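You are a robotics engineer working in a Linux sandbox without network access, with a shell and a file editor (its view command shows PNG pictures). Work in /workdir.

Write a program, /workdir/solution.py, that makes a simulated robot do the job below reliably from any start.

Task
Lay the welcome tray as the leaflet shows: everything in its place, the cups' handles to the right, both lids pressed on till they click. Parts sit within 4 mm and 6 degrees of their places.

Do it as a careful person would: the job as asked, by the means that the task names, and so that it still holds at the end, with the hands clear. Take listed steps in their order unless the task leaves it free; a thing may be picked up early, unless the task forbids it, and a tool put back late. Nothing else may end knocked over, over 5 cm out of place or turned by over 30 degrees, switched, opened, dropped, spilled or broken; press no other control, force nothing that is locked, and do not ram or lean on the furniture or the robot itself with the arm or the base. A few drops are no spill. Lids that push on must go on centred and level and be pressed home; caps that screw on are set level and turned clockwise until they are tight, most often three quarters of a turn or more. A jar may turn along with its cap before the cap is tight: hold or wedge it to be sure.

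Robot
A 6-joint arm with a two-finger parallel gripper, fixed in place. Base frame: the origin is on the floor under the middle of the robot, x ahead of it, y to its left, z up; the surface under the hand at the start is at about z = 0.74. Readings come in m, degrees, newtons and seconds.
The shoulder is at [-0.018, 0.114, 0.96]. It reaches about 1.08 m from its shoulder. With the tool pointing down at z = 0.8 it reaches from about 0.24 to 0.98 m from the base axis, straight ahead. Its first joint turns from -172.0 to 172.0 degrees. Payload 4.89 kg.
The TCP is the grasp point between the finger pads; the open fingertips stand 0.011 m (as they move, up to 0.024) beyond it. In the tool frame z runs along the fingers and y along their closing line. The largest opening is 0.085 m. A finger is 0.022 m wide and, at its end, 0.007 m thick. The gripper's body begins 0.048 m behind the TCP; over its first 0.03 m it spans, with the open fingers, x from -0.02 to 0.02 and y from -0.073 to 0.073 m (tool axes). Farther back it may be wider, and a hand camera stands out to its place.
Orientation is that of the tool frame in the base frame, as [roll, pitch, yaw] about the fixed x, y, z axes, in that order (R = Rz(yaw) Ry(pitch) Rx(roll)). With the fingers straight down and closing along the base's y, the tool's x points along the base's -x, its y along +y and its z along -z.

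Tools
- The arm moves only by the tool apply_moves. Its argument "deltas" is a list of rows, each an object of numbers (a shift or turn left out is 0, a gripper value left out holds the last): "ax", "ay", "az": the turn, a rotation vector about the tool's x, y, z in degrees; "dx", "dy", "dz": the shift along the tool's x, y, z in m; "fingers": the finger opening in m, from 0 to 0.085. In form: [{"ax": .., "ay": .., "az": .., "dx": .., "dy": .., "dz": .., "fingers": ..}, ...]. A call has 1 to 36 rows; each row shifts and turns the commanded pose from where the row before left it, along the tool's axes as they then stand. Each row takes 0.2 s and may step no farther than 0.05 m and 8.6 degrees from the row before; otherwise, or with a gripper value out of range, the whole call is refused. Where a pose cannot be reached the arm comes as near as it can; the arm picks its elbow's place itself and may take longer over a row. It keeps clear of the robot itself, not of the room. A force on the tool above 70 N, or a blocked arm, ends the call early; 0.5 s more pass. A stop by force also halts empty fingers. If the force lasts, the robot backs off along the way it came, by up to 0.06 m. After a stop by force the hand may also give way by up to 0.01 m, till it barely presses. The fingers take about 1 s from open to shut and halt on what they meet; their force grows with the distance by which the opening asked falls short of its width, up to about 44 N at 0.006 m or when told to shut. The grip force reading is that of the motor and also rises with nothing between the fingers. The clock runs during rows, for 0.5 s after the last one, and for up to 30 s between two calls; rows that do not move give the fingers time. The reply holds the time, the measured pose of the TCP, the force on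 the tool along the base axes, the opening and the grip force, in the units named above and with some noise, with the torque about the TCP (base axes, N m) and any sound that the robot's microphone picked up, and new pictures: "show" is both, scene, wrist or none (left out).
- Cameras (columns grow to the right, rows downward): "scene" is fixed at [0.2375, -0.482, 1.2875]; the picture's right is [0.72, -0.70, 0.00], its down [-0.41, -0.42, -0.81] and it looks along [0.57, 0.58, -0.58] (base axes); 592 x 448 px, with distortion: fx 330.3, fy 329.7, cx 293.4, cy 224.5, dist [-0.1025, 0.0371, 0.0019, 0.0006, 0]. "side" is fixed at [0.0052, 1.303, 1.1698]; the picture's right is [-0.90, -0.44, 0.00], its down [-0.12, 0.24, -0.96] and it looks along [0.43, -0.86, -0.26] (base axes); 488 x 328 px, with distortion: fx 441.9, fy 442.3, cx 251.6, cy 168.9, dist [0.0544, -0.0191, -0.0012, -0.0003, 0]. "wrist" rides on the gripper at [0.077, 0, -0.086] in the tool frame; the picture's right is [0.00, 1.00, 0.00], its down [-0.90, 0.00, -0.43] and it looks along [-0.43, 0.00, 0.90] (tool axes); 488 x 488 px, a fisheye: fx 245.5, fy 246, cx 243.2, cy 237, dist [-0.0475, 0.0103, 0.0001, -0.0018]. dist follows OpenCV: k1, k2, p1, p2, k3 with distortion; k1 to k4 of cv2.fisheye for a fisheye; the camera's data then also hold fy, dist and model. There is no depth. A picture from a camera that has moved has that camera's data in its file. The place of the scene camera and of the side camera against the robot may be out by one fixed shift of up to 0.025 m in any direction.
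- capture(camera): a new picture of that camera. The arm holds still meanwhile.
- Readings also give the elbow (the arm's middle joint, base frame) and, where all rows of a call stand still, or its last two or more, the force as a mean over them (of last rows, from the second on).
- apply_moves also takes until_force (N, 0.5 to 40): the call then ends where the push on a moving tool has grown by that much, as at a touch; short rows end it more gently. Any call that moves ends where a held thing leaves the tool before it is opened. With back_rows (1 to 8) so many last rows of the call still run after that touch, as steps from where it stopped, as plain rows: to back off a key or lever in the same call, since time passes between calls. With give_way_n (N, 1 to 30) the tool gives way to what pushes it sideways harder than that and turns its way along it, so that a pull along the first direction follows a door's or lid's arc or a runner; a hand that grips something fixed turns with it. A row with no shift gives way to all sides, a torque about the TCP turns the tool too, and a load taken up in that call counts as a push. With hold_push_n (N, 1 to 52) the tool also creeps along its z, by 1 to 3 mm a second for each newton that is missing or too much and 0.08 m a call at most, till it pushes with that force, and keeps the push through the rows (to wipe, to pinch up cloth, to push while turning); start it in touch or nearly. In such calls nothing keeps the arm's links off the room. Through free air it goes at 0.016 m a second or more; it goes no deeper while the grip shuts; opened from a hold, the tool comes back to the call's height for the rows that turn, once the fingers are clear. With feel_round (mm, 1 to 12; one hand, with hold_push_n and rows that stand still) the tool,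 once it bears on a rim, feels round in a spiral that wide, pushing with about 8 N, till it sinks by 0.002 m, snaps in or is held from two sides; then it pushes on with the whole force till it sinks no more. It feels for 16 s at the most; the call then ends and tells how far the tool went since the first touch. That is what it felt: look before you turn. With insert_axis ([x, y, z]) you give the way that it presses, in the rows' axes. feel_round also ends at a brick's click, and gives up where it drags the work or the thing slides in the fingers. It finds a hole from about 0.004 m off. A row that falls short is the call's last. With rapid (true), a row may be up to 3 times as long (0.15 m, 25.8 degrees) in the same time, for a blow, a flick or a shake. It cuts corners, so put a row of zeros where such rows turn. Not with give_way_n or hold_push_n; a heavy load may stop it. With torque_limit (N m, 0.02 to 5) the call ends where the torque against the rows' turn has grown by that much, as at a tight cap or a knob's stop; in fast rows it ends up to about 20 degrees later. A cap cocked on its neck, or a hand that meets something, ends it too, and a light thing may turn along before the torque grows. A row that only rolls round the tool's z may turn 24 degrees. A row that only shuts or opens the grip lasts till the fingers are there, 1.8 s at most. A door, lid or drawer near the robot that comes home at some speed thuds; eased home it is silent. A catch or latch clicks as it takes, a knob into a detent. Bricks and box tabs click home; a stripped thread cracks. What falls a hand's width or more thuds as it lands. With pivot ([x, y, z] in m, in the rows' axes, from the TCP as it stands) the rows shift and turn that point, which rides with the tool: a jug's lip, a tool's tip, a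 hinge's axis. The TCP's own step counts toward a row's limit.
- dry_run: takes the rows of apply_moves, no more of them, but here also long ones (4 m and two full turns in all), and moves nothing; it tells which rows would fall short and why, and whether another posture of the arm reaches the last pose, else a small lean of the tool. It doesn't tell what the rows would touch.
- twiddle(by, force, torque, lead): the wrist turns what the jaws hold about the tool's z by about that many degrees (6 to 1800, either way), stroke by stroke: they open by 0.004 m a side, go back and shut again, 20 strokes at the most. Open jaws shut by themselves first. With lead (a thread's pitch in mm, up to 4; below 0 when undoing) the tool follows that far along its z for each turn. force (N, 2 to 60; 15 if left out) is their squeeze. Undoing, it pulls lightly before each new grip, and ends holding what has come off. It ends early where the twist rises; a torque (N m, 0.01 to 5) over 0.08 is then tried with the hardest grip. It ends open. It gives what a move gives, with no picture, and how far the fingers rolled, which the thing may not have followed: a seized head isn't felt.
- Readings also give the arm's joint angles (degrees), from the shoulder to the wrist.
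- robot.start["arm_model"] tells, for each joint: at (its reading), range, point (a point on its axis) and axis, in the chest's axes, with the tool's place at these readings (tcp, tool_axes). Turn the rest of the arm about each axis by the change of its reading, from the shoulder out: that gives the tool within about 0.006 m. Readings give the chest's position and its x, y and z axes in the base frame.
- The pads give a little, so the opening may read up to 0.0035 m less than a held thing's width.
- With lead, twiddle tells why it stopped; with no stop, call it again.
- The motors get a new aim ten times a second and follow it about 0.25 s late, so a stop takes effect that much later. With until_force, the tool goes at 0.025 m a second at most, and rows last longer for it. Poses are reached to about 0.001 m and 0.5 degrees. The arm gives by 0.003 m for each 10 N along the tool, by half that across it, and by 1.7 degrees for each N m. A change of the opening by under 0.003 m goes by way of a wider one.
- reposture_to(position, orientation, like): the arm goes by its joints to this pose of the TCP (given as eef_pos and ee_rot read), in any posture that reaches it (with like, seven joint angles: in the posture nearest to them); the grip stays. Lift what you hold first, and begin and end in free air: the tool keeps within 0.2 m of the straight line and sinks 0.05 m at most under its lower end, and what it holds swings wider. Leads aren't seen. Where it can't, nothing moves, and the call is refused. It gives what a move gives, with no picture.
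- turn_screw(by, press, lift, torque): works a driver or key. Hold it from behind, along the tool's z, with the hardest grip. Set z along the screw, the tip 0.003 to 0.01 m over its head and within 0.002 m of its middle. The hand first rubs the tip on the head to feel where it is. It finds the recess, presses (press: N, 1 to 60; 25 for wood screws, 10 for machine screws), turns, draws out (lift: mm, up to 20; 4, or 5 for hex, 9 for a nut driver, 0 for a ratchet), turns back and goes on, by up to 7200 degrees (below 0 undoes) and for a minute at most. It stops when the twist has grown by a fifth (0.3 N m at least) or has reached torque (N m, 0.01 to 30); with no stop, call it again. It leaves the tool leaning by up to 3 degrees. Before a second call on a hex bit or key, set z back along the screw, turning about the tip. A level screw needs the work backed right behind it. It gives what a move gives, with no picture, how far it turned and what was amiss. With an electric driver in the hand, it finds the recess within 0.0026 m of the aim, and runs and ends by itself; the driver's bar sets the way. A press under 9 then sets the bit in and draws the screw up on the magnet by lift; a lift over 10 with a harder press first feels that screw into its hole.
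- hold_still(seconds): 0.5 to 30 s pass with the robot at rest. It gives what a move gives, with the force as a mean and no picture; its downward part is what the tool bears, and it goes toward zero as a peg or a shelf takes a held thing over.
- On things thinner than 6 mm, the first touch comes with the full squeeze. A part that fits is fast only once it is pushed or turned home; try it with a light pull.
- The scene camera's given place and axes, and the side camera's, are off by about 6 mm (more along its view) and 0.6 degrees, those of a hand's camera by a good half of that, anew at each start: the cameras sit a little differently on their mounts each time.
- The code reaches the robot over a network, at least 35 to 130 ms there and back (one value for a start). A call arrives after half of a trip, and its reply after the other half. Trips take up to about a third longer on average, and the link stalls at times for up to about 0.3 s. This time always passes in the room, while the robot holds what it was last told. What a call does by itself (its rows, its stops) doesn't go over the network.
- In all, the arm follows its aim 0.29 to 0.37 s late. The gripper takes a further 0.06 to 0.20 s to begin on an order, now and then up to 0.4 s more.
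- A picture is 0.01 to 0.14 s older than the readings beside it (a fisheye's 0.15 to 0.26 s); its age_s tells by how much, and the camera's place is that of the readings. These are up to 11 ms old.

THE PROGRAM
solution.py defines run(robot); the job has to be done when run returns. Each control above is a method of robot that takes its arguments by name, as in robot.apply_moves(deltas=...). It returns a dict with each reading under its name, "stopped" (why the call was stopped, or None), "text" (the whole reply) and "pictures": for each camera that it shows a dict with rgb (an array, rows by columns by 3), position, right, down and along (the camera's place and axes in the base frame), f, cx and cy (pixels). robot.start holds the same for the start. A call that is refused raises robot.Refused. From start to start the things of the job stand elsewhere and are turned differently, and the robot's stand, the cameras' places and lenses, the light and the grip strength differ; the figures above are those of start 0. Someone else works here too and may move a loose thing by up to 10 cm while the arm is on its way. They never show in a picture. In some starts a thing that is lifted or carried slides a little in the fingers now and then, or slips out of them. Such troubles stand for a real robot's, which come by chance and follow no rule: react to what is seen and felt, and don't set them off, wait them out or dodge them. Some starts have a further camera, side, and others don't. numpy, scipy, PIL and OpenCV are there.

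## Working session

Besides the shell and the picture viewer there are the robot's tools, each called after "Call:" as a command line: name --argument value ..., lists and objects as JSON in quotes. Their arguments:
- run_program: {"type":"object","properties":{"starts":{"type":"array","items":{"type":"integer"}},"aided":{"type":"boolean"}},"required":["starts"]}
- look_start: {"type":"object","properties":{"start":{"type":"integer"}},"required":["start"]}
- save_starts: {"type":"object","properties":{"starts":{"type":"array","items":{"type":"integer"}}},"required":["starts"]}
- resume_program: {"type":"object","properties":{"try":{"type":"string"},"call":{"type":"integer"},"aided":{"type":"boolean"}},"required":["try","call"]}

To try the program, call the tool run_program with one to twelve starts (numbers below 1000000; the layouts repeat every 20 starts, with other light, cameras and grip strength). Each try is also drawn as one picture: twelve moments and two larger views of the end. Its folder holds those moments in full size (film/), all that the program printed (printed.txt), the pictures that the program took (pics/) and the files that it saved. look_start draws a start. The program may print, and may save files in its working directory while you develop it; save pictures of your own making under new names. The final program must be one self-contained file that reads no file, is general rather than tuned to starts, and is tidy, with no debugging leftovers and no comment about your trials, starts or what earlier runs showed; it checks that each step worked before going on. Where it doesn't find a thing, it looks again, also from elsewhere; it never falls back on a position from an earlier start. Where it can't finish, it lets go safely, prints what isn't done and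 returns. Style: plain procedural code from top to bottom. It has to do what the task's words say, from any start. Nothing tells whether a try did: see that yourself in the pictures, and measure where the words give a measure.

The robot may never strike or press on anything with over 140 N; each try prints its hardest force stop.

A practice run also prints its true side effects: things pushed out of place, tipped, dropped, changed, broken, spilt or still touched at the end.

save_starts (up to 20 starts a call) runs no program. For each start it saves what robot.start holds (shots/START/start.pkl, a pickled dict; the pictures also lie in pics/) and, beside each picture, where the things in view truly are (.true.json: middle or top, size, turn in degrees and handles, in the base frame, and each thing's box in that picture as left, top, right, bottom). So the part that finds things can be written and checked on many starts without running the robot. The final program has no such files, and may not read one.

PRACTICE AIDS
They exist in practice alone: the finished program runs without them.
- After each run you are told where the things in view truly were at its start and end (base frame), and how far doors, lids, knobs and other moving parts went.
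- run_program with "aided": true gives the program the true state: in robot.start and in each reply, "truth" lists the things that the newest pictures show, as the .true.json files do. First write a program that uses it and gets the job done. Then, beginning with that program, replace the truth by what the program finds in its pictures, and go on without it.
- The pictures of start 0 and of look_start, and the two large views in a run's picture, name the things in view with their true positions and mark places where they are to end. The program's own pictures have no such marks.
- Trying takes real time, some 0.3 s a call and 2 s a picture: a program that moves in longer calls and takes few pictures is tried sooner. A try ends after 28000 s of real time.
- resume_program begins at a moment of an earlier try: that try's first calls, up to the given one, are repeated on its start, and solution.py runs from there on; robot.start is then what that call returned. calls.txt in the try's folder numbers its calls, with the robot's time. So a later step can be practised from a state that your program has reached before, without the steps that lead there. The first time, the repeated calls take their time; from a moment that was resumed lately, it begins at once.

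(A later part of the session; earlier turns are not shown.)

View /workdir/v/a.png

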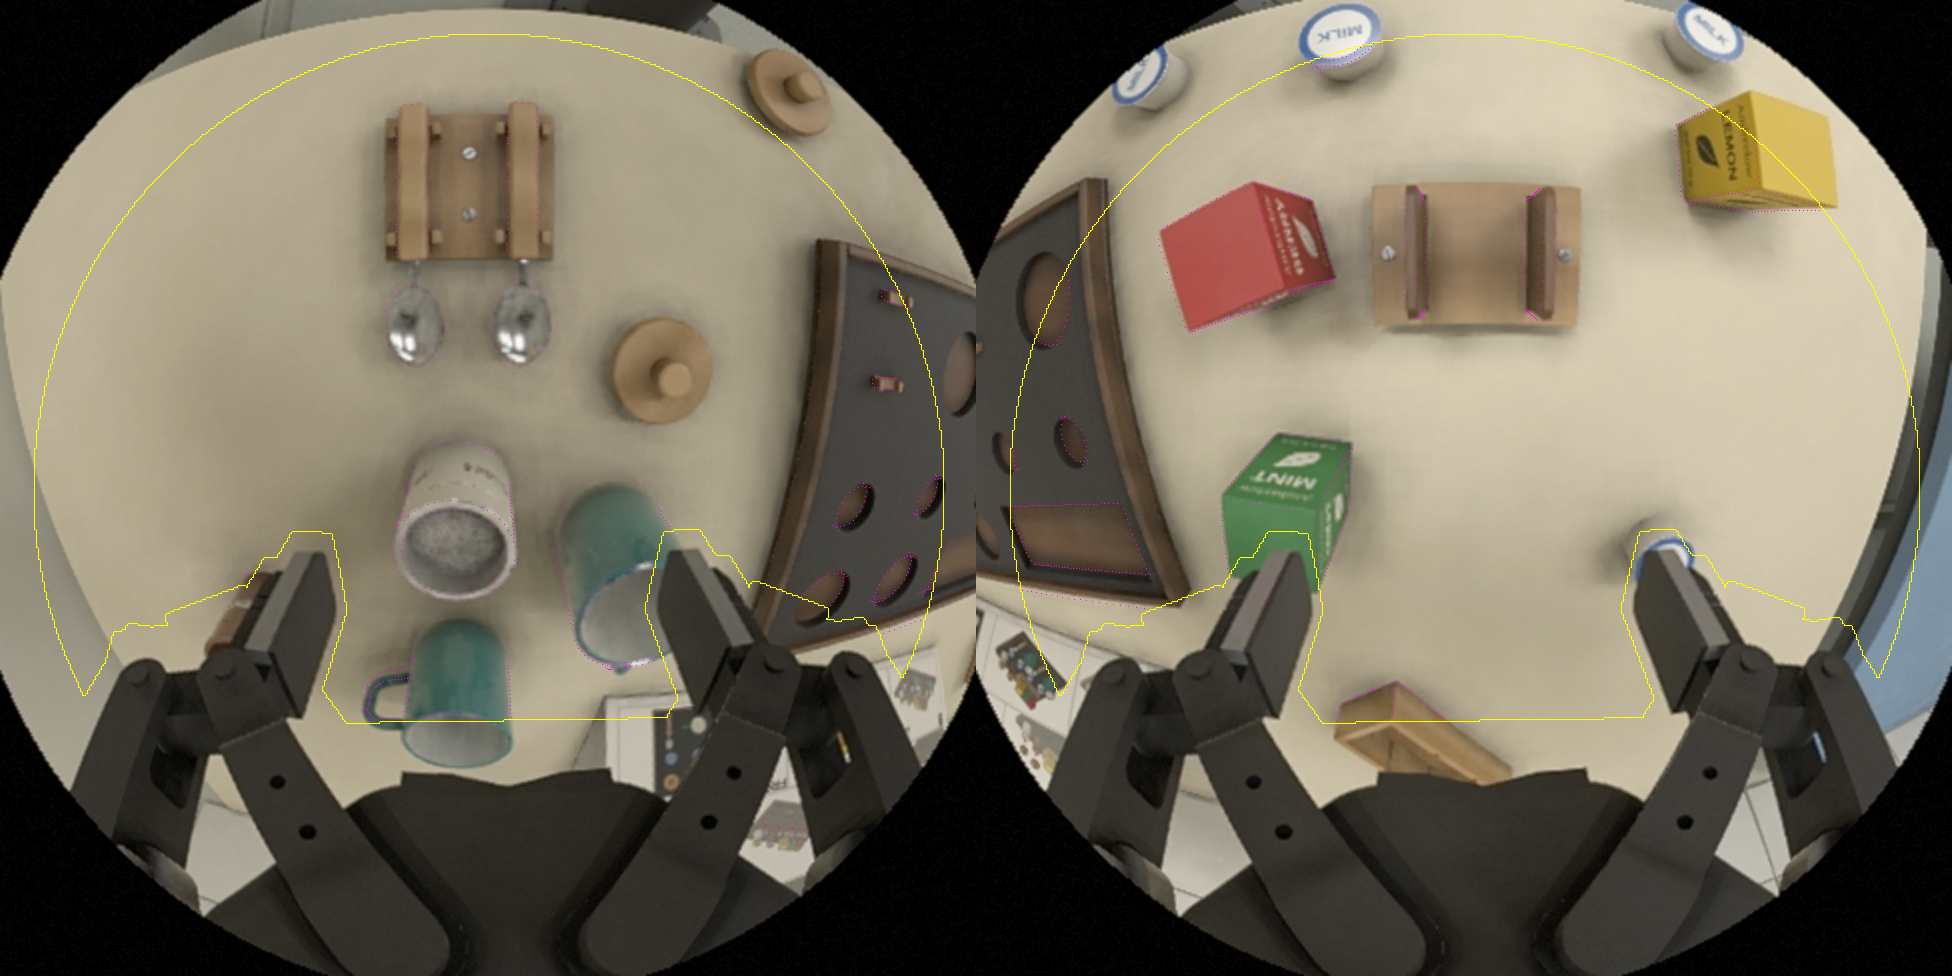

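```bash
cd /workdir && ls && cat build.sh && cat src/a_head.py src/b_models.py
```

```text
__pycache__
build.sh
cal1.py
collect.py
dev.py
geo.py
k0.npy
lib0.py
mont.py
mounts.pkl
pics
runs
shots
solution.py
src
start0
t_cal.py
v
#!/bin/sh
cd /workdir; cat src/*.py > ${1:-solution.py}; python3 -m py_compile ${1:-solution.py}
"""Lay the welcome tray as the leaflet shows.

Lengths are in m and angles in degrees. A pose is a 4 x 4 matrix in the base frame.
Every thing has its origin in the middle of its foot, with z up through it.
"""
import cv2
import numpy as np
from scipy.spatial.transform import Rotation

TABLE = 0.74
X, Y, Z = np.eye(3)
DOWN = np.diag([-1.0, 1.0, -1.0, 1.0])


# ---------------------------------------------------------------- poses

def shift(x=0.0, y=0.0, z=0.0):
    pose = np.eye(4)
    pose[:3, 3] = x, y, z
    return pose


def turn(axis, degrees):
    pose = np.eye(4)
    pose[:3, :3] = cv2.Rodrigues(np.radians(degrees) * np.asarray(axis, float))[0]
    return pose


def inverse(pose):
    back = np.eye(4)
    back[:3, :3] = pose[:3, :3].T
    back[:3, 3] = -pose[:3, 3] @ pose[:3, :3]
    return back


def apply(pose, points):
    return np.asarray(points) @ pose[:3, :3].T + pose[:3, 3]


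def from_twist(twist):
    """The pose for three shifts and a rotation vector in radians."""
    return shift(*twist[:3]) @ turn(twist[3:], np.degrees(1.0))


def to_twist(pose):
    return np.r_[pose[:3, 3], Rotation.from_matrix(pose[:3, :3]).as_rotvec()]


def unit(vectors):
    return vectors / (np.linalg.norm(vectors, axis=-1, keepdims=True) + 1e-12)


def angle_between(a, b):
    return np.degrees(np.arctan2(np.linalg.norm(np.cross(a, b)), np.dot(a, b)))


def heading(vector):
    return np.degrees(np.arctan2(vector[1], vector[0]))


def wrap(degrees):
    return (degrees + 180.0) % 360.0 - 180.0


# ---------------------------------------------------------------- shapes of the things
#
# solids: boxes and drums, for hiding and for clearance.
# edges:  rows of point, direction, weight, "shows in hue only", side from which it shows.
# tubes:  (foot, top, foot radius, top radius) of round walls, whose outline depends on the view.
# skin:   points on the surface, by colour.

def box(x, y, foot, top, half_x, half_y):
    return False, shift(x, y, (foot + top) / 2), np.array([half_x, half_y, (top - foot) / 2])


def drum(foot, top, radius):
    return True, shift(z=(foot + top) / 2), np.array([radius, radius, (top - foot) / 2])


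def edge(points, directions, weight=1.0, hue=False, side=0.0):
    rows = np.zeros((len(points), 11))
    rows[:, :3], rows[:, 3:6], rows[:, 6], rows[:, 7], rows[:, 8:] = points, unit(directions), weight, hue, side
    return rows


def line(a, b, step=0.003, **marks):
    a, b = np.array(a, float), np.array(b, float)
    count = max(1, int(np.linalg.norm(b - a) / step))
    return edge(a + (np.arange(count)[:, None] + 1) / (count + 1) * (b - a), b - a, **marks)


def ring(x, y, z, radius, step=0.003, facing=0, stretch=1.0, **marks):
    angles = np.linspace(0, 2 * np.pi, 4 * int(np.pi * radius / step / 2 + 1), endpoint=False)
    out = np.c_[np.cos(angles), np.sin(angles), 0 * angles]
    scale = [1, stretch, 1]
    return edge(radius * out * scale + [x, y, z], np.cross(Z, out) * scale, side=facing * out, **marks)


def frame(x, y, z, half_x, half_y, facing=0, **marks):
    sides = []
    for out in (X, Y, -X, -Y):
        middle = [x, y, z] + out * [half_x, half_y, 0]
        along = np.cross(Z, out) * [half_x, half_y, 0]
        sides.append(line(middle - along, middle + along, side=facing * out, **marks))
    return np.vstack(sides)


def block(x, y, foot, top, half_x, half_y, **marks):
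    posts = [line([x + i * half_x, y + j * half_y, foot], [x + i * half_x, y + j * half_y, top], **marks)
             for i in (-1, 1) for j in (-1, 1)]
    return np.vstack([frame(x, y, top, half_x, half_y, **marks), frame(x, y, foot, half_x, half_y, **marks)] + posts)


def coat(solid, step=0.008):
    """Points all over a solid."""
    is_round, pose, half = solid
    spans = [np.linspace(-1, 1, 2 * int(h / step + 1) + 1)[1::2] * h for h in half]
    points = []
    for axis in (2,) if is_round else (0, 1, 2):
        faces = list(spans)
        faces[axis] = [-half[axis], half[axis]]
        points.append(np.stack(np.meshgrid(*faces), -1).reshape(-1, 3))
    if is_round:
        points = [points[0][np.hypot(points[0][:, 0], points[0][:, 1]) < 0.9 * half[0]]]
        points += [ring(0, 0, z, half[0], step)[:, :3] for z in spans[2]]
    return apply(pose, np.vstack(points))


def dots(*edges):
    return np.vstack(edges)[:, :3]


def shape(solids, edges, skin, mark, period, tubes=()):
    """mark: the colour, height and size of the patch by which the thing is first spotted.
    period: the turn after which it looks the same again, 0 for a round thing."""
    return dict(solids=solids, edges=np.vstack(edges), skin=skin, mark=mark, period=period, tubes=tubes)


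FLOOR, MAT = 0.008, 0.017
CANISTER_WELLS = [(0.050, 0.090), (0.135, 0.090)]
MILK_WELLS = [(-0.135, 0.017), (-0.045, 0.017), (0.045, 0.017), (0.135, 0.017)]
CUP_WELLS = [(-0.135, -0.075), (0.040, -0.075)]
RACK_WELL = (-0.088, 0.090)
SPOON_RESTS = [(x, y) for x in (-0.042, 0.140) for y in (-0.066, -0.114)]


def tray_shape():
    wells = ([(*w, 0.025) for w in CANISTER_WELLS] + [(*w, 0.017) for w in MILK_WELLS]
             + [(*w, 0.0305) for w in CUP_WELLS])
    edges = [frame(0, 0, 0.027, 0.19, 0.135, facing=-1, step=0.008, weight=0.1)]
    for z, facing in ((MAT, 1), (FLOOR, -1)):
        edges += [ring(x, y, z, r, 0.004, facing, hue=True) for x, y, r in wells]
        edges.append(frame(*RACK_WELL, z, 0.08, 0.03, facing, step=0.004, hue=True))
    edges += [frame(x, y, MAT + 0.005, 0.012, 0.003, hue=True, weight=0.2) for x, y in SPOON_RESTS]
    floors = dots(frame(*RACK_WELL, 0.012, 0.07, 0.02, step=0.02),
                  *[ring(x, y, 0.012, r - 0.009, 0.015) for x, y, r in wells])
    mat = dots(frame(*RACK_WELL, MAT, 0.088, 0.037, step=0.02), frame(0, 0, MAT, 0.177, 0.122, step=0.03),
               *[ring(x, y, MAT, r + 0.008, 0.02) for x, y, r in wells])
    rim = [box(0, s * 0.132, 0, 0.027, 0.19, 0.003) for s in (-1, 1)]
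    rim += [box(s * 0.187, 0, 0, 0.027, 0.003, 0.135) for s in (-1, 1)]
    rests = [box(x, y, MAT, MAT + 0.004, 0.012, 0.003) for x, y in SPOON_RESTS]
    tray = shape([box(0, 0, 0, MAT, 0.19, 0.135)] + rim + rests, edges, dict(mat=mat, walnut=floors),
                 ("mat", MAT, 0.07), 360)
    tray["hides"] = rim
    return tray


def leaflet_shape():
    """The board leans back; the origin lies under its dark picture "from above"."""
    board = shift(z=0.042) @ turn(X, 55)
    flat = np.vstack([frame(-0.135, 0.100, 0, 0.21, 0.1485, step=0.01), frame(0, 0, 0, 0.044, 0.031, step=0.005)])
    flat[:, :3], flat[:, 3:6] = apply(board, flat[:, :3]), flat[:, 3:6] @ board[:3, :3].T
    dark = dots(frame(0, 0, 0, 0.04, 0.027, step=0.01), frame(-0.138, 0, 0, 0.035, 0.008, step=0.01))
    paper = dots(frame(-0.135, 0.100, 0, 0.205, 0.144, step=0.03), frame(0, 0, 0, 0.052, 0.038, step=0.02))
    wedge = False, board @ shift(-0.135, 0.100, -0.07), np.array([0.21, 0.1485, 0.07])
    return shape([wedge], [flat], dict(mat=apply(board, dark), white=apply(board, paper)), ("mat", 0.042, 0.025), 360)


def rack_shape():
    body = box(0, 0, 0, 0.036, 0.079, 0.029)
    edges = [block(0, 0, 0, 0.036, 0.079, 0.029), frame(0, 0, 0.036, 0.073, 0.023)]
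    return shape([body], edges, dict(wood=coat(body, 0.014)), ("wood", 0.025, 0.025), 180)


def divider_shape():
    body = box(0, 0, 0, 0.054, 0.002, 0.025)
    edges = [line([x, -0.021, z], [x, 0.021, z]) for x in (-0.002, 0.002) for z in (0, 0.054)]
    edges += [line([x, y, 0.004], [x, y, 0.05]) for x in (-0.002, 0.002) for y in (-0.025, 0.025)]
    return shape([body], edges, dict(brown=coat(body)), ("brown", 0.04, 0.008), 180)


def pack_shape(colour):
    body = box(0, 0, 0, 0.072, 0.021, 0.021)
    return shape([body], [block(0, 0, 0, 0.072, 0.021, 0.021)], {colour: coat(body, 0.012)}, (colour, 0.05, 0.012), 90)


def canister_shape(colour):
    body = drum(0, 0.06, 0.024)
    edges = [ring(0, 0, 0.06, 0.024), ring(0, 0, 0.06, 0.0205), ring(0, 0, 0, 0.0235, weight=0.2)]
    return shape([body], edges, {colour: coat(body, 0.01)}, (colour, 0.045, 0.012), 0, [(0.003, 0.058, 0.024, 0.024)])


def lid_shape():
    solids = [drum(0, 0.008, 0.0205), drum(0.008, 0.014, 0.025), drum(0.014, 0.026, 0.008)]
    edges = [ring(0, 0, 0.014, 0.0245, facing=-1), ring(0, 0, 0.008, 0.0245, facing=1), ring(0, 0, 0.026, 0.0075, 0.002)]
    return shape(solids, edges, dict(wood=coat(solids[1])), ("wood", 0.014, 0.012), 0, [(0.016, 0.025, 0.008, 0.008)])


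def milk_shape():
    solids = [drum(0, 0.027, 0.016), drum(0.027, 0.028, 0.0185)]
    edges = [ring(0, 0, 0.028, 0.018, 0.002), ring(0, 0, 0.028, 0.0142, 0.002), ring(0, 0, 0, 0.015, weight=0.2)]
    skin = dict(blue=dots(ring(0, 0, 0.028, 0.0161)), white=coat(solids[0]))
    return shape(solids, edges, skin, ("blue", 0.028, 0.014), 0, [(0.002, 0.025, 0.0155, 0.0165)])


def cup_shape():
    body, handle = drum(0, 0.072, 0.0295), box(0.0435, 0, 0.018, 0.062, 0.014, 0.0045)
    bow = [(0.031, 0.059), (0.046, 0.059), (0.054, 0.051), (0.054, 0.030), (0.046, 0.022), (0.031, 0.020)]
    edges = [ring(0, 0, 0.072, 0.0295), ring(0, 0, 0.072, 0.0268), ring(0, 0, 0.002, 0.028, weight=0.2)]
    edges += [line([a[0], y, a[1]], [b[0], y, b[1]], 0.002) for a, b in zip(bow, bow[1:]) for y in (-0.0045, 0.0045)]
    wall = dots(*[ring(0, 0, z, 0.0295, 0.012) for z in (0.012, 0.036, 0.06)], ring(0, 0, 0.072, 0.028, 0.012),
                *[line([a[0], 0, a[1]], [b[0], 0, b[1]], 0.002) for a, b in zip(bow, bow[1:])])
    cup = shape([body, handle], edges, dict(teal=wall, white=dots(ring(0, 0, 0.072, 0.018, 0.01))),
                ("teal", 0.03, 0.018), 360, [(0.006, 0.07, 0.0295, 0.0295)])
    cup["hides"] = [body]
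    return cup


def spoon_shape():
    handle, bowl = box(0, -0.0225, 0, 0.009, 0.006, 0.0345), box(0, 0.04, 0.001, 0.007, 0.01, 0.017)
    edges = [frame(0, -0.0225, 0.0085, 0.0057, 0.0342, facing=-1), frame(0, -0.0225, 0.0005, 0.0057, 0.0342, facing=1),
             ring(0, 0.04, 0.007, 0.012, stretch=1.4, weight=0.5)]
    skin = dict(wood=dots(frame(0, -0.0225, 0.009, 0.003, 0.031, step=0.006)),
                steel=dots(ring(0, 0.04, 0.007, 0.007, stretch=1.4)))
    spoon = shape([handle, bowl], edges, skin, ("steel", 0.007, 0.008), 360)
    spoon["mark at"] = 0.04 * Y
    return spoon


def stand_shape(half_x, half_y, height):
    body = box(0, 0, 0, height, half_x, half_y)
    return shape([body], [block(0, 0, 0, height, half_x, half_y)], dict(wood=coat(body, 0.012)), ("wood", height, 0.02), 180)


SHAPES = {"tray": tray_shape(), "leaflet": leaflet_shape(), "rack": rack_shape(), "divider": divider_shape(),
          "red pack": pack_shape("red"), "green pack": pack_shape("green"), "yellow pack": pack_shape("yellow"),
          "coffee canister": canister_shape("brown"), "sugar canister": canister_shape("white"),
          "lid": lid_shape(), "milk": milk_shape(), "cup": cup_shape(), "spoon": spoon_shape(),
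          "divider stand": stand_shape(0.045, 0.032, 0.016), "spoon stand": stand_shape(0.036, 0.034, 0.004)}


def new_thing(kind, pose):
    return dict(kind=kind, shape=SHAPES[kind], pose=pose)


def solids_of(things, key="solids"):
    return [(is_round, thing["pose"] @ pose, half) for thing in things
            for is_round, pose, half in thing["shape"].get(key, thing["shape"]["solids"])]


def distance_to(solids, points):
    """How far each point is from the nearest of the solids; below 0 inside."""
    nearest = np.ones(len(points))
    for is_round, pose, half in solids:
        gaps = np.abs((points - pose[:3, 3]) @ pose[:3, :3])
        gaps = np.c_[np.hypot(gaps[:, 0], gaps[:, 1]), gaps[:, 2]] - half[1:] if is_round else gaps - half
        nearest = np.minimum(nearest, np.linalg.norm(np.maximum(gaps, 0), axis=1) + np.minimum(gaps.max(1), 0))
    return nearest


def hidden(solids, points, eye, margin=-0.0004):
    """Which points lie behind one of the solids, seen from the eye."""
    behind = np.zeros(len(points), bool)
    for is_round, pose, half in solids:
        half = np.maximum(half + margin, 1e-4)
        start = (points - pose[:3, 3]) @ pose[:3, :3]
        ray = (eye - pose[:3, 3]) @ pose[:3, :3] - start + 1e-9
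        a, b = (-half - start) / ray, (half - start) / ray
        enter, leave = np.minimum(a, b).max(1), np.maximum(a, b).min(1)
        if is_round:
            length = (ray[:, :2] ** 2).sum(1)
            closest = -(start[:, :2] * ray[:, :2]).sum(1) / length
            spread = np.sqrt(np.maximum(closest ** 2 - ((start[:, :2] ** 2).sum(1) - half[0] ** 2) / length, 0))
            enter, leave = np.maximum(enter, closest - spread), np.minimum(leave, closest + spread)
        behind |= (leave > np.maximum(enter, 0)) & (enter < 1)
    return behind


# ---------------------------------------------------------------- shape of the hand

EYE = np.array([0.077, 0.0, -0.086])


def fingertip(opening):
    """How far the fingertips stand beyond the TCP."""
    return np.interp(opening, [0, 0.02, 0.04, 0.06, 0.075, 0.085], [0.0239, 0.0241, 0.0227, 0.0188, 0.0146, 0.0112])


def finger_links(opening):
    """One finger as bars in the tool frame: both ends as (y, z), radius, half width along x."""
    y, z = opening / 2, fingertip(opening)
    knuckle = [np.interp(opening, [0, 0.045, 0.085], values) for values in ([0.056, 0.063, 0.066], [-0.064, -0.08, -0.098])]
    return [((y + 0.0035, z - 0.0035), (y + 0.0035, z - 0.036), 0.0035, 0.011),
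            ((y + 0.008, z - 0.013), (y + 0.008, z - 0.04), 0.004, 0.009),
            ((y + 0.007, z - 0.043), (0.0127, -0.076), 0.007, 0.0195),
            ((y + 0.025, z - 0.049), knuckle, 0.007, 0.0135),
            ((y + 0.009, z - 0.043), (y + 0.025, z - 0.049), 0.007, 0.0135)]


def hand_solids(opening):
    solids = [box(0, 0, -0.1, -0.05, 0.02, 0.024), box(0, 0, -0.1, -0.06, 0.02, 0.036)]
    for side in (-1, 1):
        for a, b, radius, width in finger_links(opening):
            a, b = np.array([0, side * a[0], a[1]]), np.array([0, side * b[0], b[1]])
            pose = shift(*(a + b) / 2) @ turn(X, np.degrees(np.arctan2(a[1] - b[1], b[2] - a[2])))
            solids.append((False, pose, np.array([width, radius, np.linalg.norm(b - a) / 2 + radius])))
    return solids


def hand_balls(opening):
    """The hand as balls in the tool frame: x, y, z, radius. The finger pads come first."""
    balls = []
    for a, b, radius, width in finger_links(opening):
        for y, z in np.linspace(a, b, 6):
            balls += [(x, side * y, z, radius) for side in (-1, 1) for x in np.linspace(radius - width, width - radius, 3)]
    balls += [(x, y, -0.06, 0.012) for x in (-0.009, 0.009) for y in (-0.018, 0, 0.018)]
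    balls += [(0, 0, z, 0.042) for z in (-0.11, -0.14, -0.17, -0.2)] + [(0, 0, -0.242, 0.06)]
    balls += [(-0.04, 0, -0.1, 0.022), (0.055, 0, -0.112, 0.015), (0.082, 0, -0.098, 0.026)]
    return np.array(balls)
```

```bash
cd /workdir && cat src/c_vision.py && cat t_cal.py && cat geo.py mont.py lib0.py
```

```text
# ---------------------------------------------------------------- pictures

# Colours against the table's: middle and spread of log(red / green), log(blue / green), log(brightness).
COLOURS = {}


def project(view, points):
    """Pixels of base frame points in the hand's fisheye picture."""
    seen = (points - view["eye"]) @ view["axes"].T
    off = np.hypot(seen[..., 0], seen[..., 1]) + 1e-12
    angle = np.arctan2(off, seen[..., 2])
    k, squared = view["dist"], np.minimum(angle, 1.3) ** 2
    scale = angle * (1 + squared * (k[0] + squared * (k[1] + squared * (k[2] + squared * k[3])))) / off
    return seen[..., :2] * scale[..., None] * view["focal"] + view["centre"]


def pixel_slopes(view, points):
    """Pixels of the points, and their change per m along x, y and z."""
    pixels = project(view, points[:, None] + np.vstack([np.zeros(3), 1e-5 * np.eye(3)]))
    return pixels[:, 0], (pixels[:, 1:] - pixels[:, :1]) / 1e-5


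def sample(image, pixels, smooth=cv2.INTER_LINEAR):
    """Values of an image at a two-dimensional array of pixels."""
    return cv2.remap(image, pixels.astype(np.float32), None, smooth)


def mount_view(view, mount):
    """Place the view's camera, given the error of its mount (a pose in the camera's own axes)."""
    camera = view["given"] @ mount
    view["eye"], view["axes"] = camera[:3, 3], camera[:3, :3].T


def make_view(picture, opening, mount):
    given = shift(*picture["position"])
    given[:3, :3] = Rotation.from_matrix(np.c_[picture["right"], picture["down"], picture["along"]]).as_matrix()
    view = dict(given=given, rgb=picture["rgb"].astype(np.float32), dist=picture["dist"], maps={},
                focal=np.array([picture["f"], picture["fy"]]), centre=np.array([picture["cx"], picture["cy"]]))
    mount_view(view, mount)
    height, width = view["rgb"].shape[:2]
    free = np.zeros((height, width), np.uint8)
    cv2.circle(free, (width // 2, height // 2), int(0.47 * min(height, width)), 1, -1)
    tool = given @ inverse(CAMERA)
    for _, pose, half in hand_solids(opening):
        corners = np.stack(np.meshgrid(*[np.linspace(-h - 0.001, h + 0.001, 3) for h in half]), -1).reshape(-1, 3)
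        outline = cv2.convexHull(np.round(project(view, apply(tool @ pose, corners))).astype(np.int32))
        cv2.fillConvexPoly(free, outline, 0)
    free[int(0.8 * height):] = 0
    view["free"] = cv2.erode(free, np.ones((3, 3))).astype(np.float32)
    return view


CAMERA = shift(*EYE) @ turn(Y, -25.55) @ turn(Z, 90)


def table_colour(views):
    """The commonest bright colour where the table is."""
    spots = np.stack(np.meshgrid(np.arange(0.45, 0.9, 0.01), np.arange(-0.7, 0.7, 0.01), [TABLE]), -1)[:, :, 0]
    colours = []
    for view in views:
        pixels = project(view, spots)
        colours.append(sample(view["rgb"], pixels)[sample(view["free"], pixels) > 0.99])
    colours = np.vstack(colours)
    colours = colours[colours[:, 1] > np.median(colours[:, 1])]
    warmth = np.log(colours[:, 1] / (colours[:, 2] + 1))
    return np.median(colours[warmth > np.percentile(warmth, 30)], axis=0)


def develop(view, table):
    """Add the pictures that the searches work on: colour against the table's, and edges."""
    rgb = view["rgb"] / table.astype(np.float32)
    red, green, blue = cv2.split(cv2.GaussianBlur(rgb, (0, 0), 0.6))
    light = (red + green + blue) / 3
    view["tint"] = np.log(np.dstack([(red + 0.03) / (green + 0.03), (blue + 0.03) / (green + 0.03), light + 0.03]))
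    view["tones"] = np.dstack([light, 1.5 * (red - green), 1.5 * (green - blue)])
    view["hue"] = 2 * (red * 1.08 - blue * 0.8)
    level = cv2.GaussianBlur(light, (0, 0), 2.0) + 0.15
    dx, dy = (cv2.Sobel(view["tones"], cv2.CV_32F, *order, scale=1 / 8) / level[..., None] for order in ((1, 0), (0, 1)))
    tensor = np.dstack([(dx * dx - dy * dy).sum(2), 2 * (dx * dy).sum(2), (dx * dx + dy * dy).sum(2)])
    tensor = cv2.GaussianBlur(tensor, (0, 0), 0.7)
    view["grain"] = tensor[..., :2] / (tensor[..., 2:] + 0.035 ** 2)
    return view


def colour_map(view, colour):
    """How well each pixel fits the colour, from 0 to 1."""
    if colour not in view["maps"]:
        best = 0
        for middle, spread in COLOURS[colour]:
            best = np.maximum(best, 1 / (1 + (((view["tint"] - np.float32(middle)) / np.float32(spread)) ** 2).sum(2) ** 2 / 25))
        view["maps"][colour] = best
    return view["maps"][colour]


# ---------------------------------------------------------------- fitting a shape to its edges

def outline(thing, eye):
    """The thing's edges that face the eye, in the base frame."""
    pose, local_eye = thing["pose"], apply(inverse(thing["pose"]), eye)
    edges = [thing["shape"]["edges"]]
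    for foot, top, foot_radius, top_radius in thing["shape"]["tubes"]:
        inside = (foot_radius + (top_radius - foot_radius) * (local_eye[2] - foot) / (top - foot)) / np.hypot(*local_eye[:2])
        for side in (-1, 1) if abs(inside) < 0.9 else ():
            out = turn(Z, heading(local_eye) + side * np.degrees(np.arccos(inside)))[:3, 0]
            edges.append(line(foot * Z + foot_radius * out, top * Z + top_radius * out))
    edges = np.vstack(edges)
    edges = edges[((local_eye - edges[:, :3]) * edges[:, 8:]).sum(1) >= 0]
    edges[:, :3], edges[:, 3:6] = apply(pose, edges[:, :3]), edges[:, 3:6] @ pose[:3, :3].T
    return edges[~hidden(solids_of([thing], "hides"), edges[:, :3], eye)]


def in_sight(view, points, others):
    return (sample(view["free"], project(view, points)[None])[0] > 0.99) & ~hidden(others, points, view["eye"], 0.0005)


def blockers(thing, things, view):
    """The solids of other things that may stand between the thing and the eye."""
    a, ray = thing["pose"][:3, 3], view["eye"] - thing["pose"][:3, 3]
    width = max(np.linalg.norm(pose[:3, 3]) + np.linalg.norm(half) for _, pose, half in thing["shape"]["solids"])
    near = []
    for solid in solids_of([other for other in things if other is not thing], "hides"):
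        middle = solid[1][:3, 3] - a
        if np.linalg.norm(middle - np.clip(middle @ ray / (ray @ ray), 0, 1) * ray) < width + np.linalg.norm(solid[2]):
            near.append(solid)
    return near


def edges_in_view(thing, view, others):
    """Points, marks, pixels, pixel slopes and picture normals of the edges that show."""
    edges = outline(thing, view["eye"])
    edges = edges[in_sight(view, edges[:, :3], others)] if len(edges) else edges
    pixels, slopes = pixel_slopes(view, edges[:, :3])
    along = unit(np.einsum("ni,nij->nj", edges[:, 3:6], slopes))
    return edges, pixels, slopes, np.c_[along[:, 1], -along[:, 0]]


def edge_misses(thing, view, others, reach):
    """For each edge point: its place, its pixels across the edge per m, the miss in pixels, a weight."""
    edges, pixels, slopes, normals = edges_in_view(thing, view, others)
    if not len(edges):
        return np.zeros((0, 3)), np.zeros((0, 3)), np.zeros(0), np.zeros(0)
    steps = np.arange(-reach - 2, reach + 2.01, 0.25)
    strip = pixels[:, None] + steps[:, None] * normals[:, None]
    along = np.c_[-normals[:, 1], normals[:, 0]][:, None]
    tones, hue = (sum(sample(view[key], strip + k * along, cv2.INTER_CUBIC) for k in (-1, 0, 1)) / 3 for key in ("tones", "hue"))
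    rise = np.where(edges[:, 7:8] > 0, np.abs(hue[:, 4:] - hue[:, :-4]), np.linalg.norm(tones[:, 4:] - tones[:, :-4], axis=2))
    steps = steps[2:-2]
    strength = rise / (tones[..., 0].mean(1, keepdims=True) + 0.15)
    is_peak = np.zeros(rise.shape, bool)
    is_peak[:, 2:-2] = (rise[:, 2:-2] >= rise[:, 1:-3]) & (rise[:, 2:-2] > rise[:, 3:-1])
    merit = is_peak * strength / (strength + 0.08) * np.exp(-0.5 * (steps / reach) ** 2)
    rows, best = np.arange(len(edges)), np.clip(merit.argmax(1), 2, len(steps) - 3)
    before, peak, after = (rise[rows, best + k] for k in (-2, 0, 2))
    miss = steps[best] + np.clip(0.25 * (after - before) / np.maximum(2 * peak - before - after, 1e-6), -0.4, 0.4)
    clear = (merit.max(1) > 0) * strength[rows, best] ** 2 / (strength[rows, best] ** 2 + 0.04 ** 2)
    return edges[:, :3], np.einsum("nij,nj->ni", slopes, normals), miss, clear * edges[:, 6]


def twist_rows(points, slopes, pivot):
    """How the misses change with a twist of the points in the pivot's frame."""
    return np.c_[slopes @ pivot[:3, :3], np.cross(points - pivot[:3, 3], slopes) @ pivot[:3, :3]]


def robust_step(rows, misses, weights, spread, so_far, tolerance):
    """The least squares step that heeds misses within the tolerance and the expected spread."""
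    step = np.zeros(rows.shape[1])
    for _ in range(6):
        heed = weights / (1 + ((misses - rows @ step) / tolerance) ** 2)
        step = np.linalg.solve((rows.T * heed) @ rows + np.diag(spread ** -2.0), (rows.T * heed) @ misses - so_far / spread ** 2)
    return step


def spread_of(x=0.0, y=0.0, z=0.0, about_x=0.0, about_y=0.0, about_z=0.0):
    return np.maximum(np.r_[x, y, z, np.radians([about_x, about_y, about_z])], 1e-7)


def fit(thing, views, things, spread, pivot=None, reaches=(4, 3, 2, 1.5)):
    """Move the thing onto its edges in the views, within the spread about the pivot."""
    pivot = shift(*thing["pose"][:3, 3]) if pivot is None else pivot
    start, twist = thing["pose"], np.zeros(6)
    others = [blockers(thing, things, view) for view in views]
    for reach in reaches:
        found = [edge_misses(thing, view, near, reach) for view, near in zip(views, others)]
        points, slopes, misses, weights = (np.concatenate(column) for column in zip(*found))
        twist += robust_step(twist_rows(points, slopes, pivot), misses, weights, spread, twist, reach / 3)
        thing["pose"] = pivot @ from_twist(twist) @ inverse(pivot) @ start


def fit_on_table(thing, views, things, **options):
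    fit(thing, views, things, spread_of(0.02, 0.02, about_z=10 if thing["shape"]["period"] or lying(thing) else 0), **options)


def lying(thing):
    return abs(thing["pose"][2, 2]) < 0.8


def fit_mount(tray, views, things, mount):
    """Find the error of the camera's mount together with the tray's pose."""
    spread = np.r_[spread_of(0.02, 0.02, about_z=10), spread_of(0.01, 0.01, 0.01, 1, 1, 1)]
    for reach in (7, 5, 3, 2, 1.5, 1.5):
        pivot, found = shift(*tray["pose"][:3, 3]), []
        for view in views:
            points, slopes, misses, weights = edge_misses(tray, view, blockers(tray, things, view), reach)
            rows = np.c_[twist_rows(points, slopes, pivot), -twist_rows(points, slopes, view["given"] @ mount)]
            found.append((rows, misses, weights))
        rows, misses, weights = (np.concatenate(column) for column in zip(*found))
        step = robust_step(rows, misses, weights, spread, np.r_[np.zeros(6), to_twist(mount)], reach / 3)
        tray["pose"] = pivot @ from_twist(step[:6]) @ inverse(pivot) @ tray["pose"]
        mount = mount @ from_twist(step[6:])
        for view in views:
            mount_view(view, mount)
    return mount


import dev as s, numpy as np, pickle, cv2, time
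from mont import D,truth,L,grid
NAMES=['s0','s1','s2','s3','s4','s5','c0','c1','c2','n0','n1','n2']
def load(i,mount=None):
    V={n:s.make_view(L(D(i)+n+'.pkl'),0.085,np.eye(4) if mount is None else mount) for n in NAMES}
    tab=s.table_colour([V[n] for n in NAMES[:6]])
    for v in V.values(): s.develop(v,tab)
    return V,tab
KIND={'walnut tray':'tray','tea rack':'rack','divider':'divider','red tea pack':'red pack','green tea pack':'green pack','yellow tea pack':'yellow pack','brown coffee canister':'coffee canister','white sugar canister':'sugar canister','teal cup':'cup','wood-handled spoon':'spoon','milk portion':'milk'}
def true_things(i):
    out=[]
    for t in truth(i):
        P=s.shift(*t['centre'][:2],t['foot_top_z'][0])@s.turn(s.Z,t['yaw'])
        if t['name']=='teal cup': P=P@s.shift(-0.014)
        out.append(s.new_thing(KIND[t['name']],P))
    return out
def draw(v,things,scale=2,crop=None):
    im=np.clip(255*(v['rgb'][:,:,::-1]/255)**0.7,0,255).astype(np.uint8); im=cv2.resize(im,None,fx=scale,fy=scale,interpolation=cv2.INTER_CUBIC)
    c,_=cv2.findContours(cv2.resize(v['free'],None,fx=scale,fy=scale).round().astype(np.uint8),cv2.RETR_LIST,cv2.CHAIN_APPROX_NONE); cv2.drawContours(im,c,-1,(0,255,255),1)
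    for t in things:
        e,px,_,_=s.edges_in_view(t,v,s.blockers(t,things,v))
        for p in px: cv2.circle(im,tuple(np.round((p+.5)*scale-.5).astype(int)),1 if scale>2 else 0,(255,0,255),-1)
    return im
if __name__=='__main__':
    M={}
    for i in range(20):
        V,tab=load(i); T=true_things(i); tray=T[0]; p0=tray['pose'].copy(); t0=time.time()
        m=s.fit_mount(tray,[V[n] for n in ('s5','c0','c1','c2')],T,np.eye(4)); M[i]=m
        r=[s.edge_misses(tray,V[n],[],1.5) for n in ('s5','c0','c1','c2')]
        print(i,tab,(s.to_twist(m)[:3]*1000).round(1),np.degrees(s.to_twist(m)[3:]).round(2),'tray',((tray['pose']-p0)[:2,3]*1000).round(1),[float(np.median(np.abs(x[2][x[3]>.3])).round(2)) for x in r],round(time.time()-t0,1))
    pickle.dump(M,open('mounts.pkl','wb'))
    V,tab=load(0,M[0]); T=true_things(0)
    grid([draw(V['n0'],T),draw(V['n2'],T)],2)
import numpy as np, cv2, pickle
def axes(c): return np.array([c['right'],c['down'],c['along']],float)
def project(c,P):
    P=np.asarray(P,float); q=(P-c['position'])@axes(c).T
    d=c['dist']
    if c['model']=='fisheye':
        r=np.hypot(q[...,0],q[...,1])+1e-12; t=np.arctan2(r,q[...,2]); t2=t*t
        s=t*(1+t2*(d[0]+t2*(d[1]+t2*(d[2]+t2*d[3]))))/r
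        x,y=q[...,0]*s,q[...,1]*s
    else:
        a,b=q[...,0]/q[...,2],q[...,1]/q[...,2]; r2=a*a+b*b
        k=1+r2*(d[0]+r2*(d[1]+r2*d[4]))
        x=a*k+2*d[2]*a*b+d[3]*(r2+2*a*a); y=b*k+d[2]*(r2+2*b*b)+2*d[3]*a*b
    return np.stack([c['cx']+c['f']*x,c['cy']+c['fy']*y],-1)
def rays(c,uv):
    uv=np.asarray(uv,float); x=(uv[...,0]-c['cx'])/c['f']; y=(uv[...,1]-c['cy'])/c['fy']; d=c['dist']
    if c['model']=='fisheye':
        r=np.hypot(x,y)+1e-12; t=r.copy()
        for _ in range(10):
            t2=t*t; t=r/(1+t2*(d[0]+t2*(d[1]+t2*(d[2]+t2*d[3]))))
        v=np.stack([x/r*np.sin(t),y/r*np.sin(t),np.cos(t)],-1)
    else:
        u=cv2.undistortPoints(np.stack([x,y],-1).reshape(-1,1,2),np.eye(3),np.array(d,float)).reshape(uv.shape)
        v=np.concatenate([u,np.ones(u.shape[:-1]+(1,))],-1); v/=np.linalg.norm(v,axis=-1,keepdims=True)
    return v@axes(c)
def onz(c,uv,z):
    v=rays(c,uv); return c['position']+v*((z-c['position'][2])/v[...,2])[...,None]
def tri(obs):
    A=np.zeros((3,3));b=np.zeros(3)
    for c,uv in obs:
        v=rays(c,np.array([uv],float))[0]; M=np.eye(3)-np.outer(v,v); A+=M;b+=M@c['position']
    return np.linalg.solve(A,b)
def plane(c,o,u,v,w,h,res):
    a=(np.arange(int(w/res))-w/res/2+.5)*res; b=(np.arange(int(h/res))-h/res/2+.5)*res
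    P=np.array(o)+a[None,:,None]*np.array(u)+b[:,None,None]*np.array(v)
    m=project(c,P).astype(np.float32)
    return cv2.remap(np.ascontiguousarray(c['rgb'][:,:,::-1]),m[...,0],m[...,1],cv2.INTER_CUBIC)
def top(c,x,y,z,w,h,res,yaw=0):
    cs,sn=np.cos(np.radians(yaw)),np.sin(np.radians(yaw))
    return plane(c,[x,y,z],[sn,-cs,0],[-cs,-sn,0],w,h,res)
def L(p,cam='wrist'): return pickle.load(open(p,'rb'))['pictures'][cam]
from geo import *
def pin(c,target,fov=0.1,n=480,up=None):
    # virtual pinhole view at target; fov = width in m at the target
    t=np.array(target,float); a=t-c['position']; a/=np.linalg.norm(a)
    u=-np.array(c['right']); u=u-a*(u@a); u/=np.linalg.norm(u); v=np.cross(a,u)
    return plane(c,t,u,v,fov,fov,fov/n)[:n,:n]
def grid(ims,k,name='v/a.png'):
    h=max(i.shape[0] for i in ims); w=max(i.shape[1] for i in ims)
    ims=[cv2.copyMakeBorder(i,0,h-i.shape[0],0,w-i.shape[1],cv2.BORDER_CONSTANT) for i in ims]
    while len(ims)%k: ims.append(ims[0]*0)
    cv2.imwrite(name,np.vstack([np.hstack(ims[i:i+k]) for i in range(0,len(ims),k)]))
def gam(im,g=0.7): return (255*(im/255.)**g).astype(np.uint8)
from scipy.spatial.transform import Rotation as Rot
def corr(c,k=None):
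    k=np.load('/workdir/k0.npy') if k is None else k
    c=dict(c); A=axes(c); u,s,vt=np.linalg.svd(A); A=u@vt
    c['position']=c['position']+k[:3]@A; A=Rot.from_rotvec(k[3:6]).as_matrix()@A
    c['right'],c['down'],c['along']=A; return c
def ticks(im,res,step=0.01):
    im=im.copy(); h,w=im.shape[:2]
    for i in range(-30,31):
        for j in range(-30,31):
            p=(int(round(w/2-.5+i*step/res)),int(round(h/2-.5+j*step/res)))
            cv2.circle(im,p,3 if i==0 and j==0 else 1,(255,0,255),-1)
    return im
import json
def D(i): return f'/workdir/runs/{"008" if i<10 else "009"}_start{i}/'
def truth(i): return json.load(open(f'/workdir/shots/{i}/pics/000_scene.true.json'))['things']
import numpy as np, cv2, pickle, time
from scipy.spatial.transform import Rotation as Rot
S={}
CAM=np.array([0.077,0,-0.086])
def rot_of(r): return Rot.from_euler('xyz', r['ee_rot'], degrees=True).as_matrix()
def down(yaw=0.0, lean=0.0):
    return Rot.from_euler('z',yaw,degrees=True).as_matrix() @ np.diag([-1.,1,-1]) @ Rot.from_euler('y',lean,degrees=True).as_matrix()
def init(robot):
    S['robot']=robot; S['r']=robot.start; S['yaw']=0.;S['lean']=0.
def rel(p0,R0,p,R):
    d=R0.T@(p-p0); a=np.degrees(Rot.from_matrix(R0.T@R).as_rotvec())
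    return dict(dx=float(d[0]),dy=float(d[1]),dz=float(d[2]),ax=float(a[0]),ay=float(a[1]),az=float(a[2]))
def go(p,yaw=None,lean=0.,fingers=None,show=None,step=0.045,still=0,verbose=False,**kw):
    p=np.array(p,float); yaw=S['yaw'] if yaw is None else yaw
    p0=np.array(S['r']['eef_pos']); R0=rot_of(S['r']); y0,l0=S['yaw'],S['lean']
    n=int(max(1,np.ceil(np.linalg.norm(p-p0)/step),np.ceil(np.hypot(yaw-y0,lean-l0)/7.5)))
    rows=[];pc,Rc=p0,R0
    for i in range(1,n+1):
        t=i/n; pn=p0+(p-p0)*t; Rn=down(y0+(yaw-y0)*t,l0+(lean-l0)*t)
        rows.append(rel(pc,Rc,pn,Rn)); pc,Rc=pn,Rn
    rows+=[{'dz':0.0} for _ in range(still)]
    if fingers is not None:
        for r in rows: r['fingers']=fingers
    while rows:
        k=dict(kw)
        if len(rows)<=36 and show: k['show']=show
        r=S['robot'].apply_moves(deltas=rows[:36],**k); rows=rows[36:]
        if r['stopped']: break
    S['r']=r; S['yaw']=yaw; S['lean']=lean
    e=np.array(r['eef_pos'])-p
    if verbose: print('go',np.round(p,4),'err',np.round(e*1000,1),r['ee_rot'],'F',r['wrist_force'],'op',r['opening'],r['grasp_force'],'t',r['clock'],r['stopped'])
    if np.linalg.norm(e)>0.01 and not kw: print(r['text']); raise SystemError('off')
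    return r
def snap(tag,cam='wrist'):
    r=S['robot'].capture(camera=cam)
    r['reading']={k:v for k,v in S['r'].items() if k!='pictures'}
    pickle.dump(r,open(f'{tag}.pkl','wb'))
    return r
def camto(c,yaw,lean,tag):
    R=down(yaw,lean); p=np.array(c)-R@CAM
    go(p,yaw,lean,still=2); snap(tag)
```

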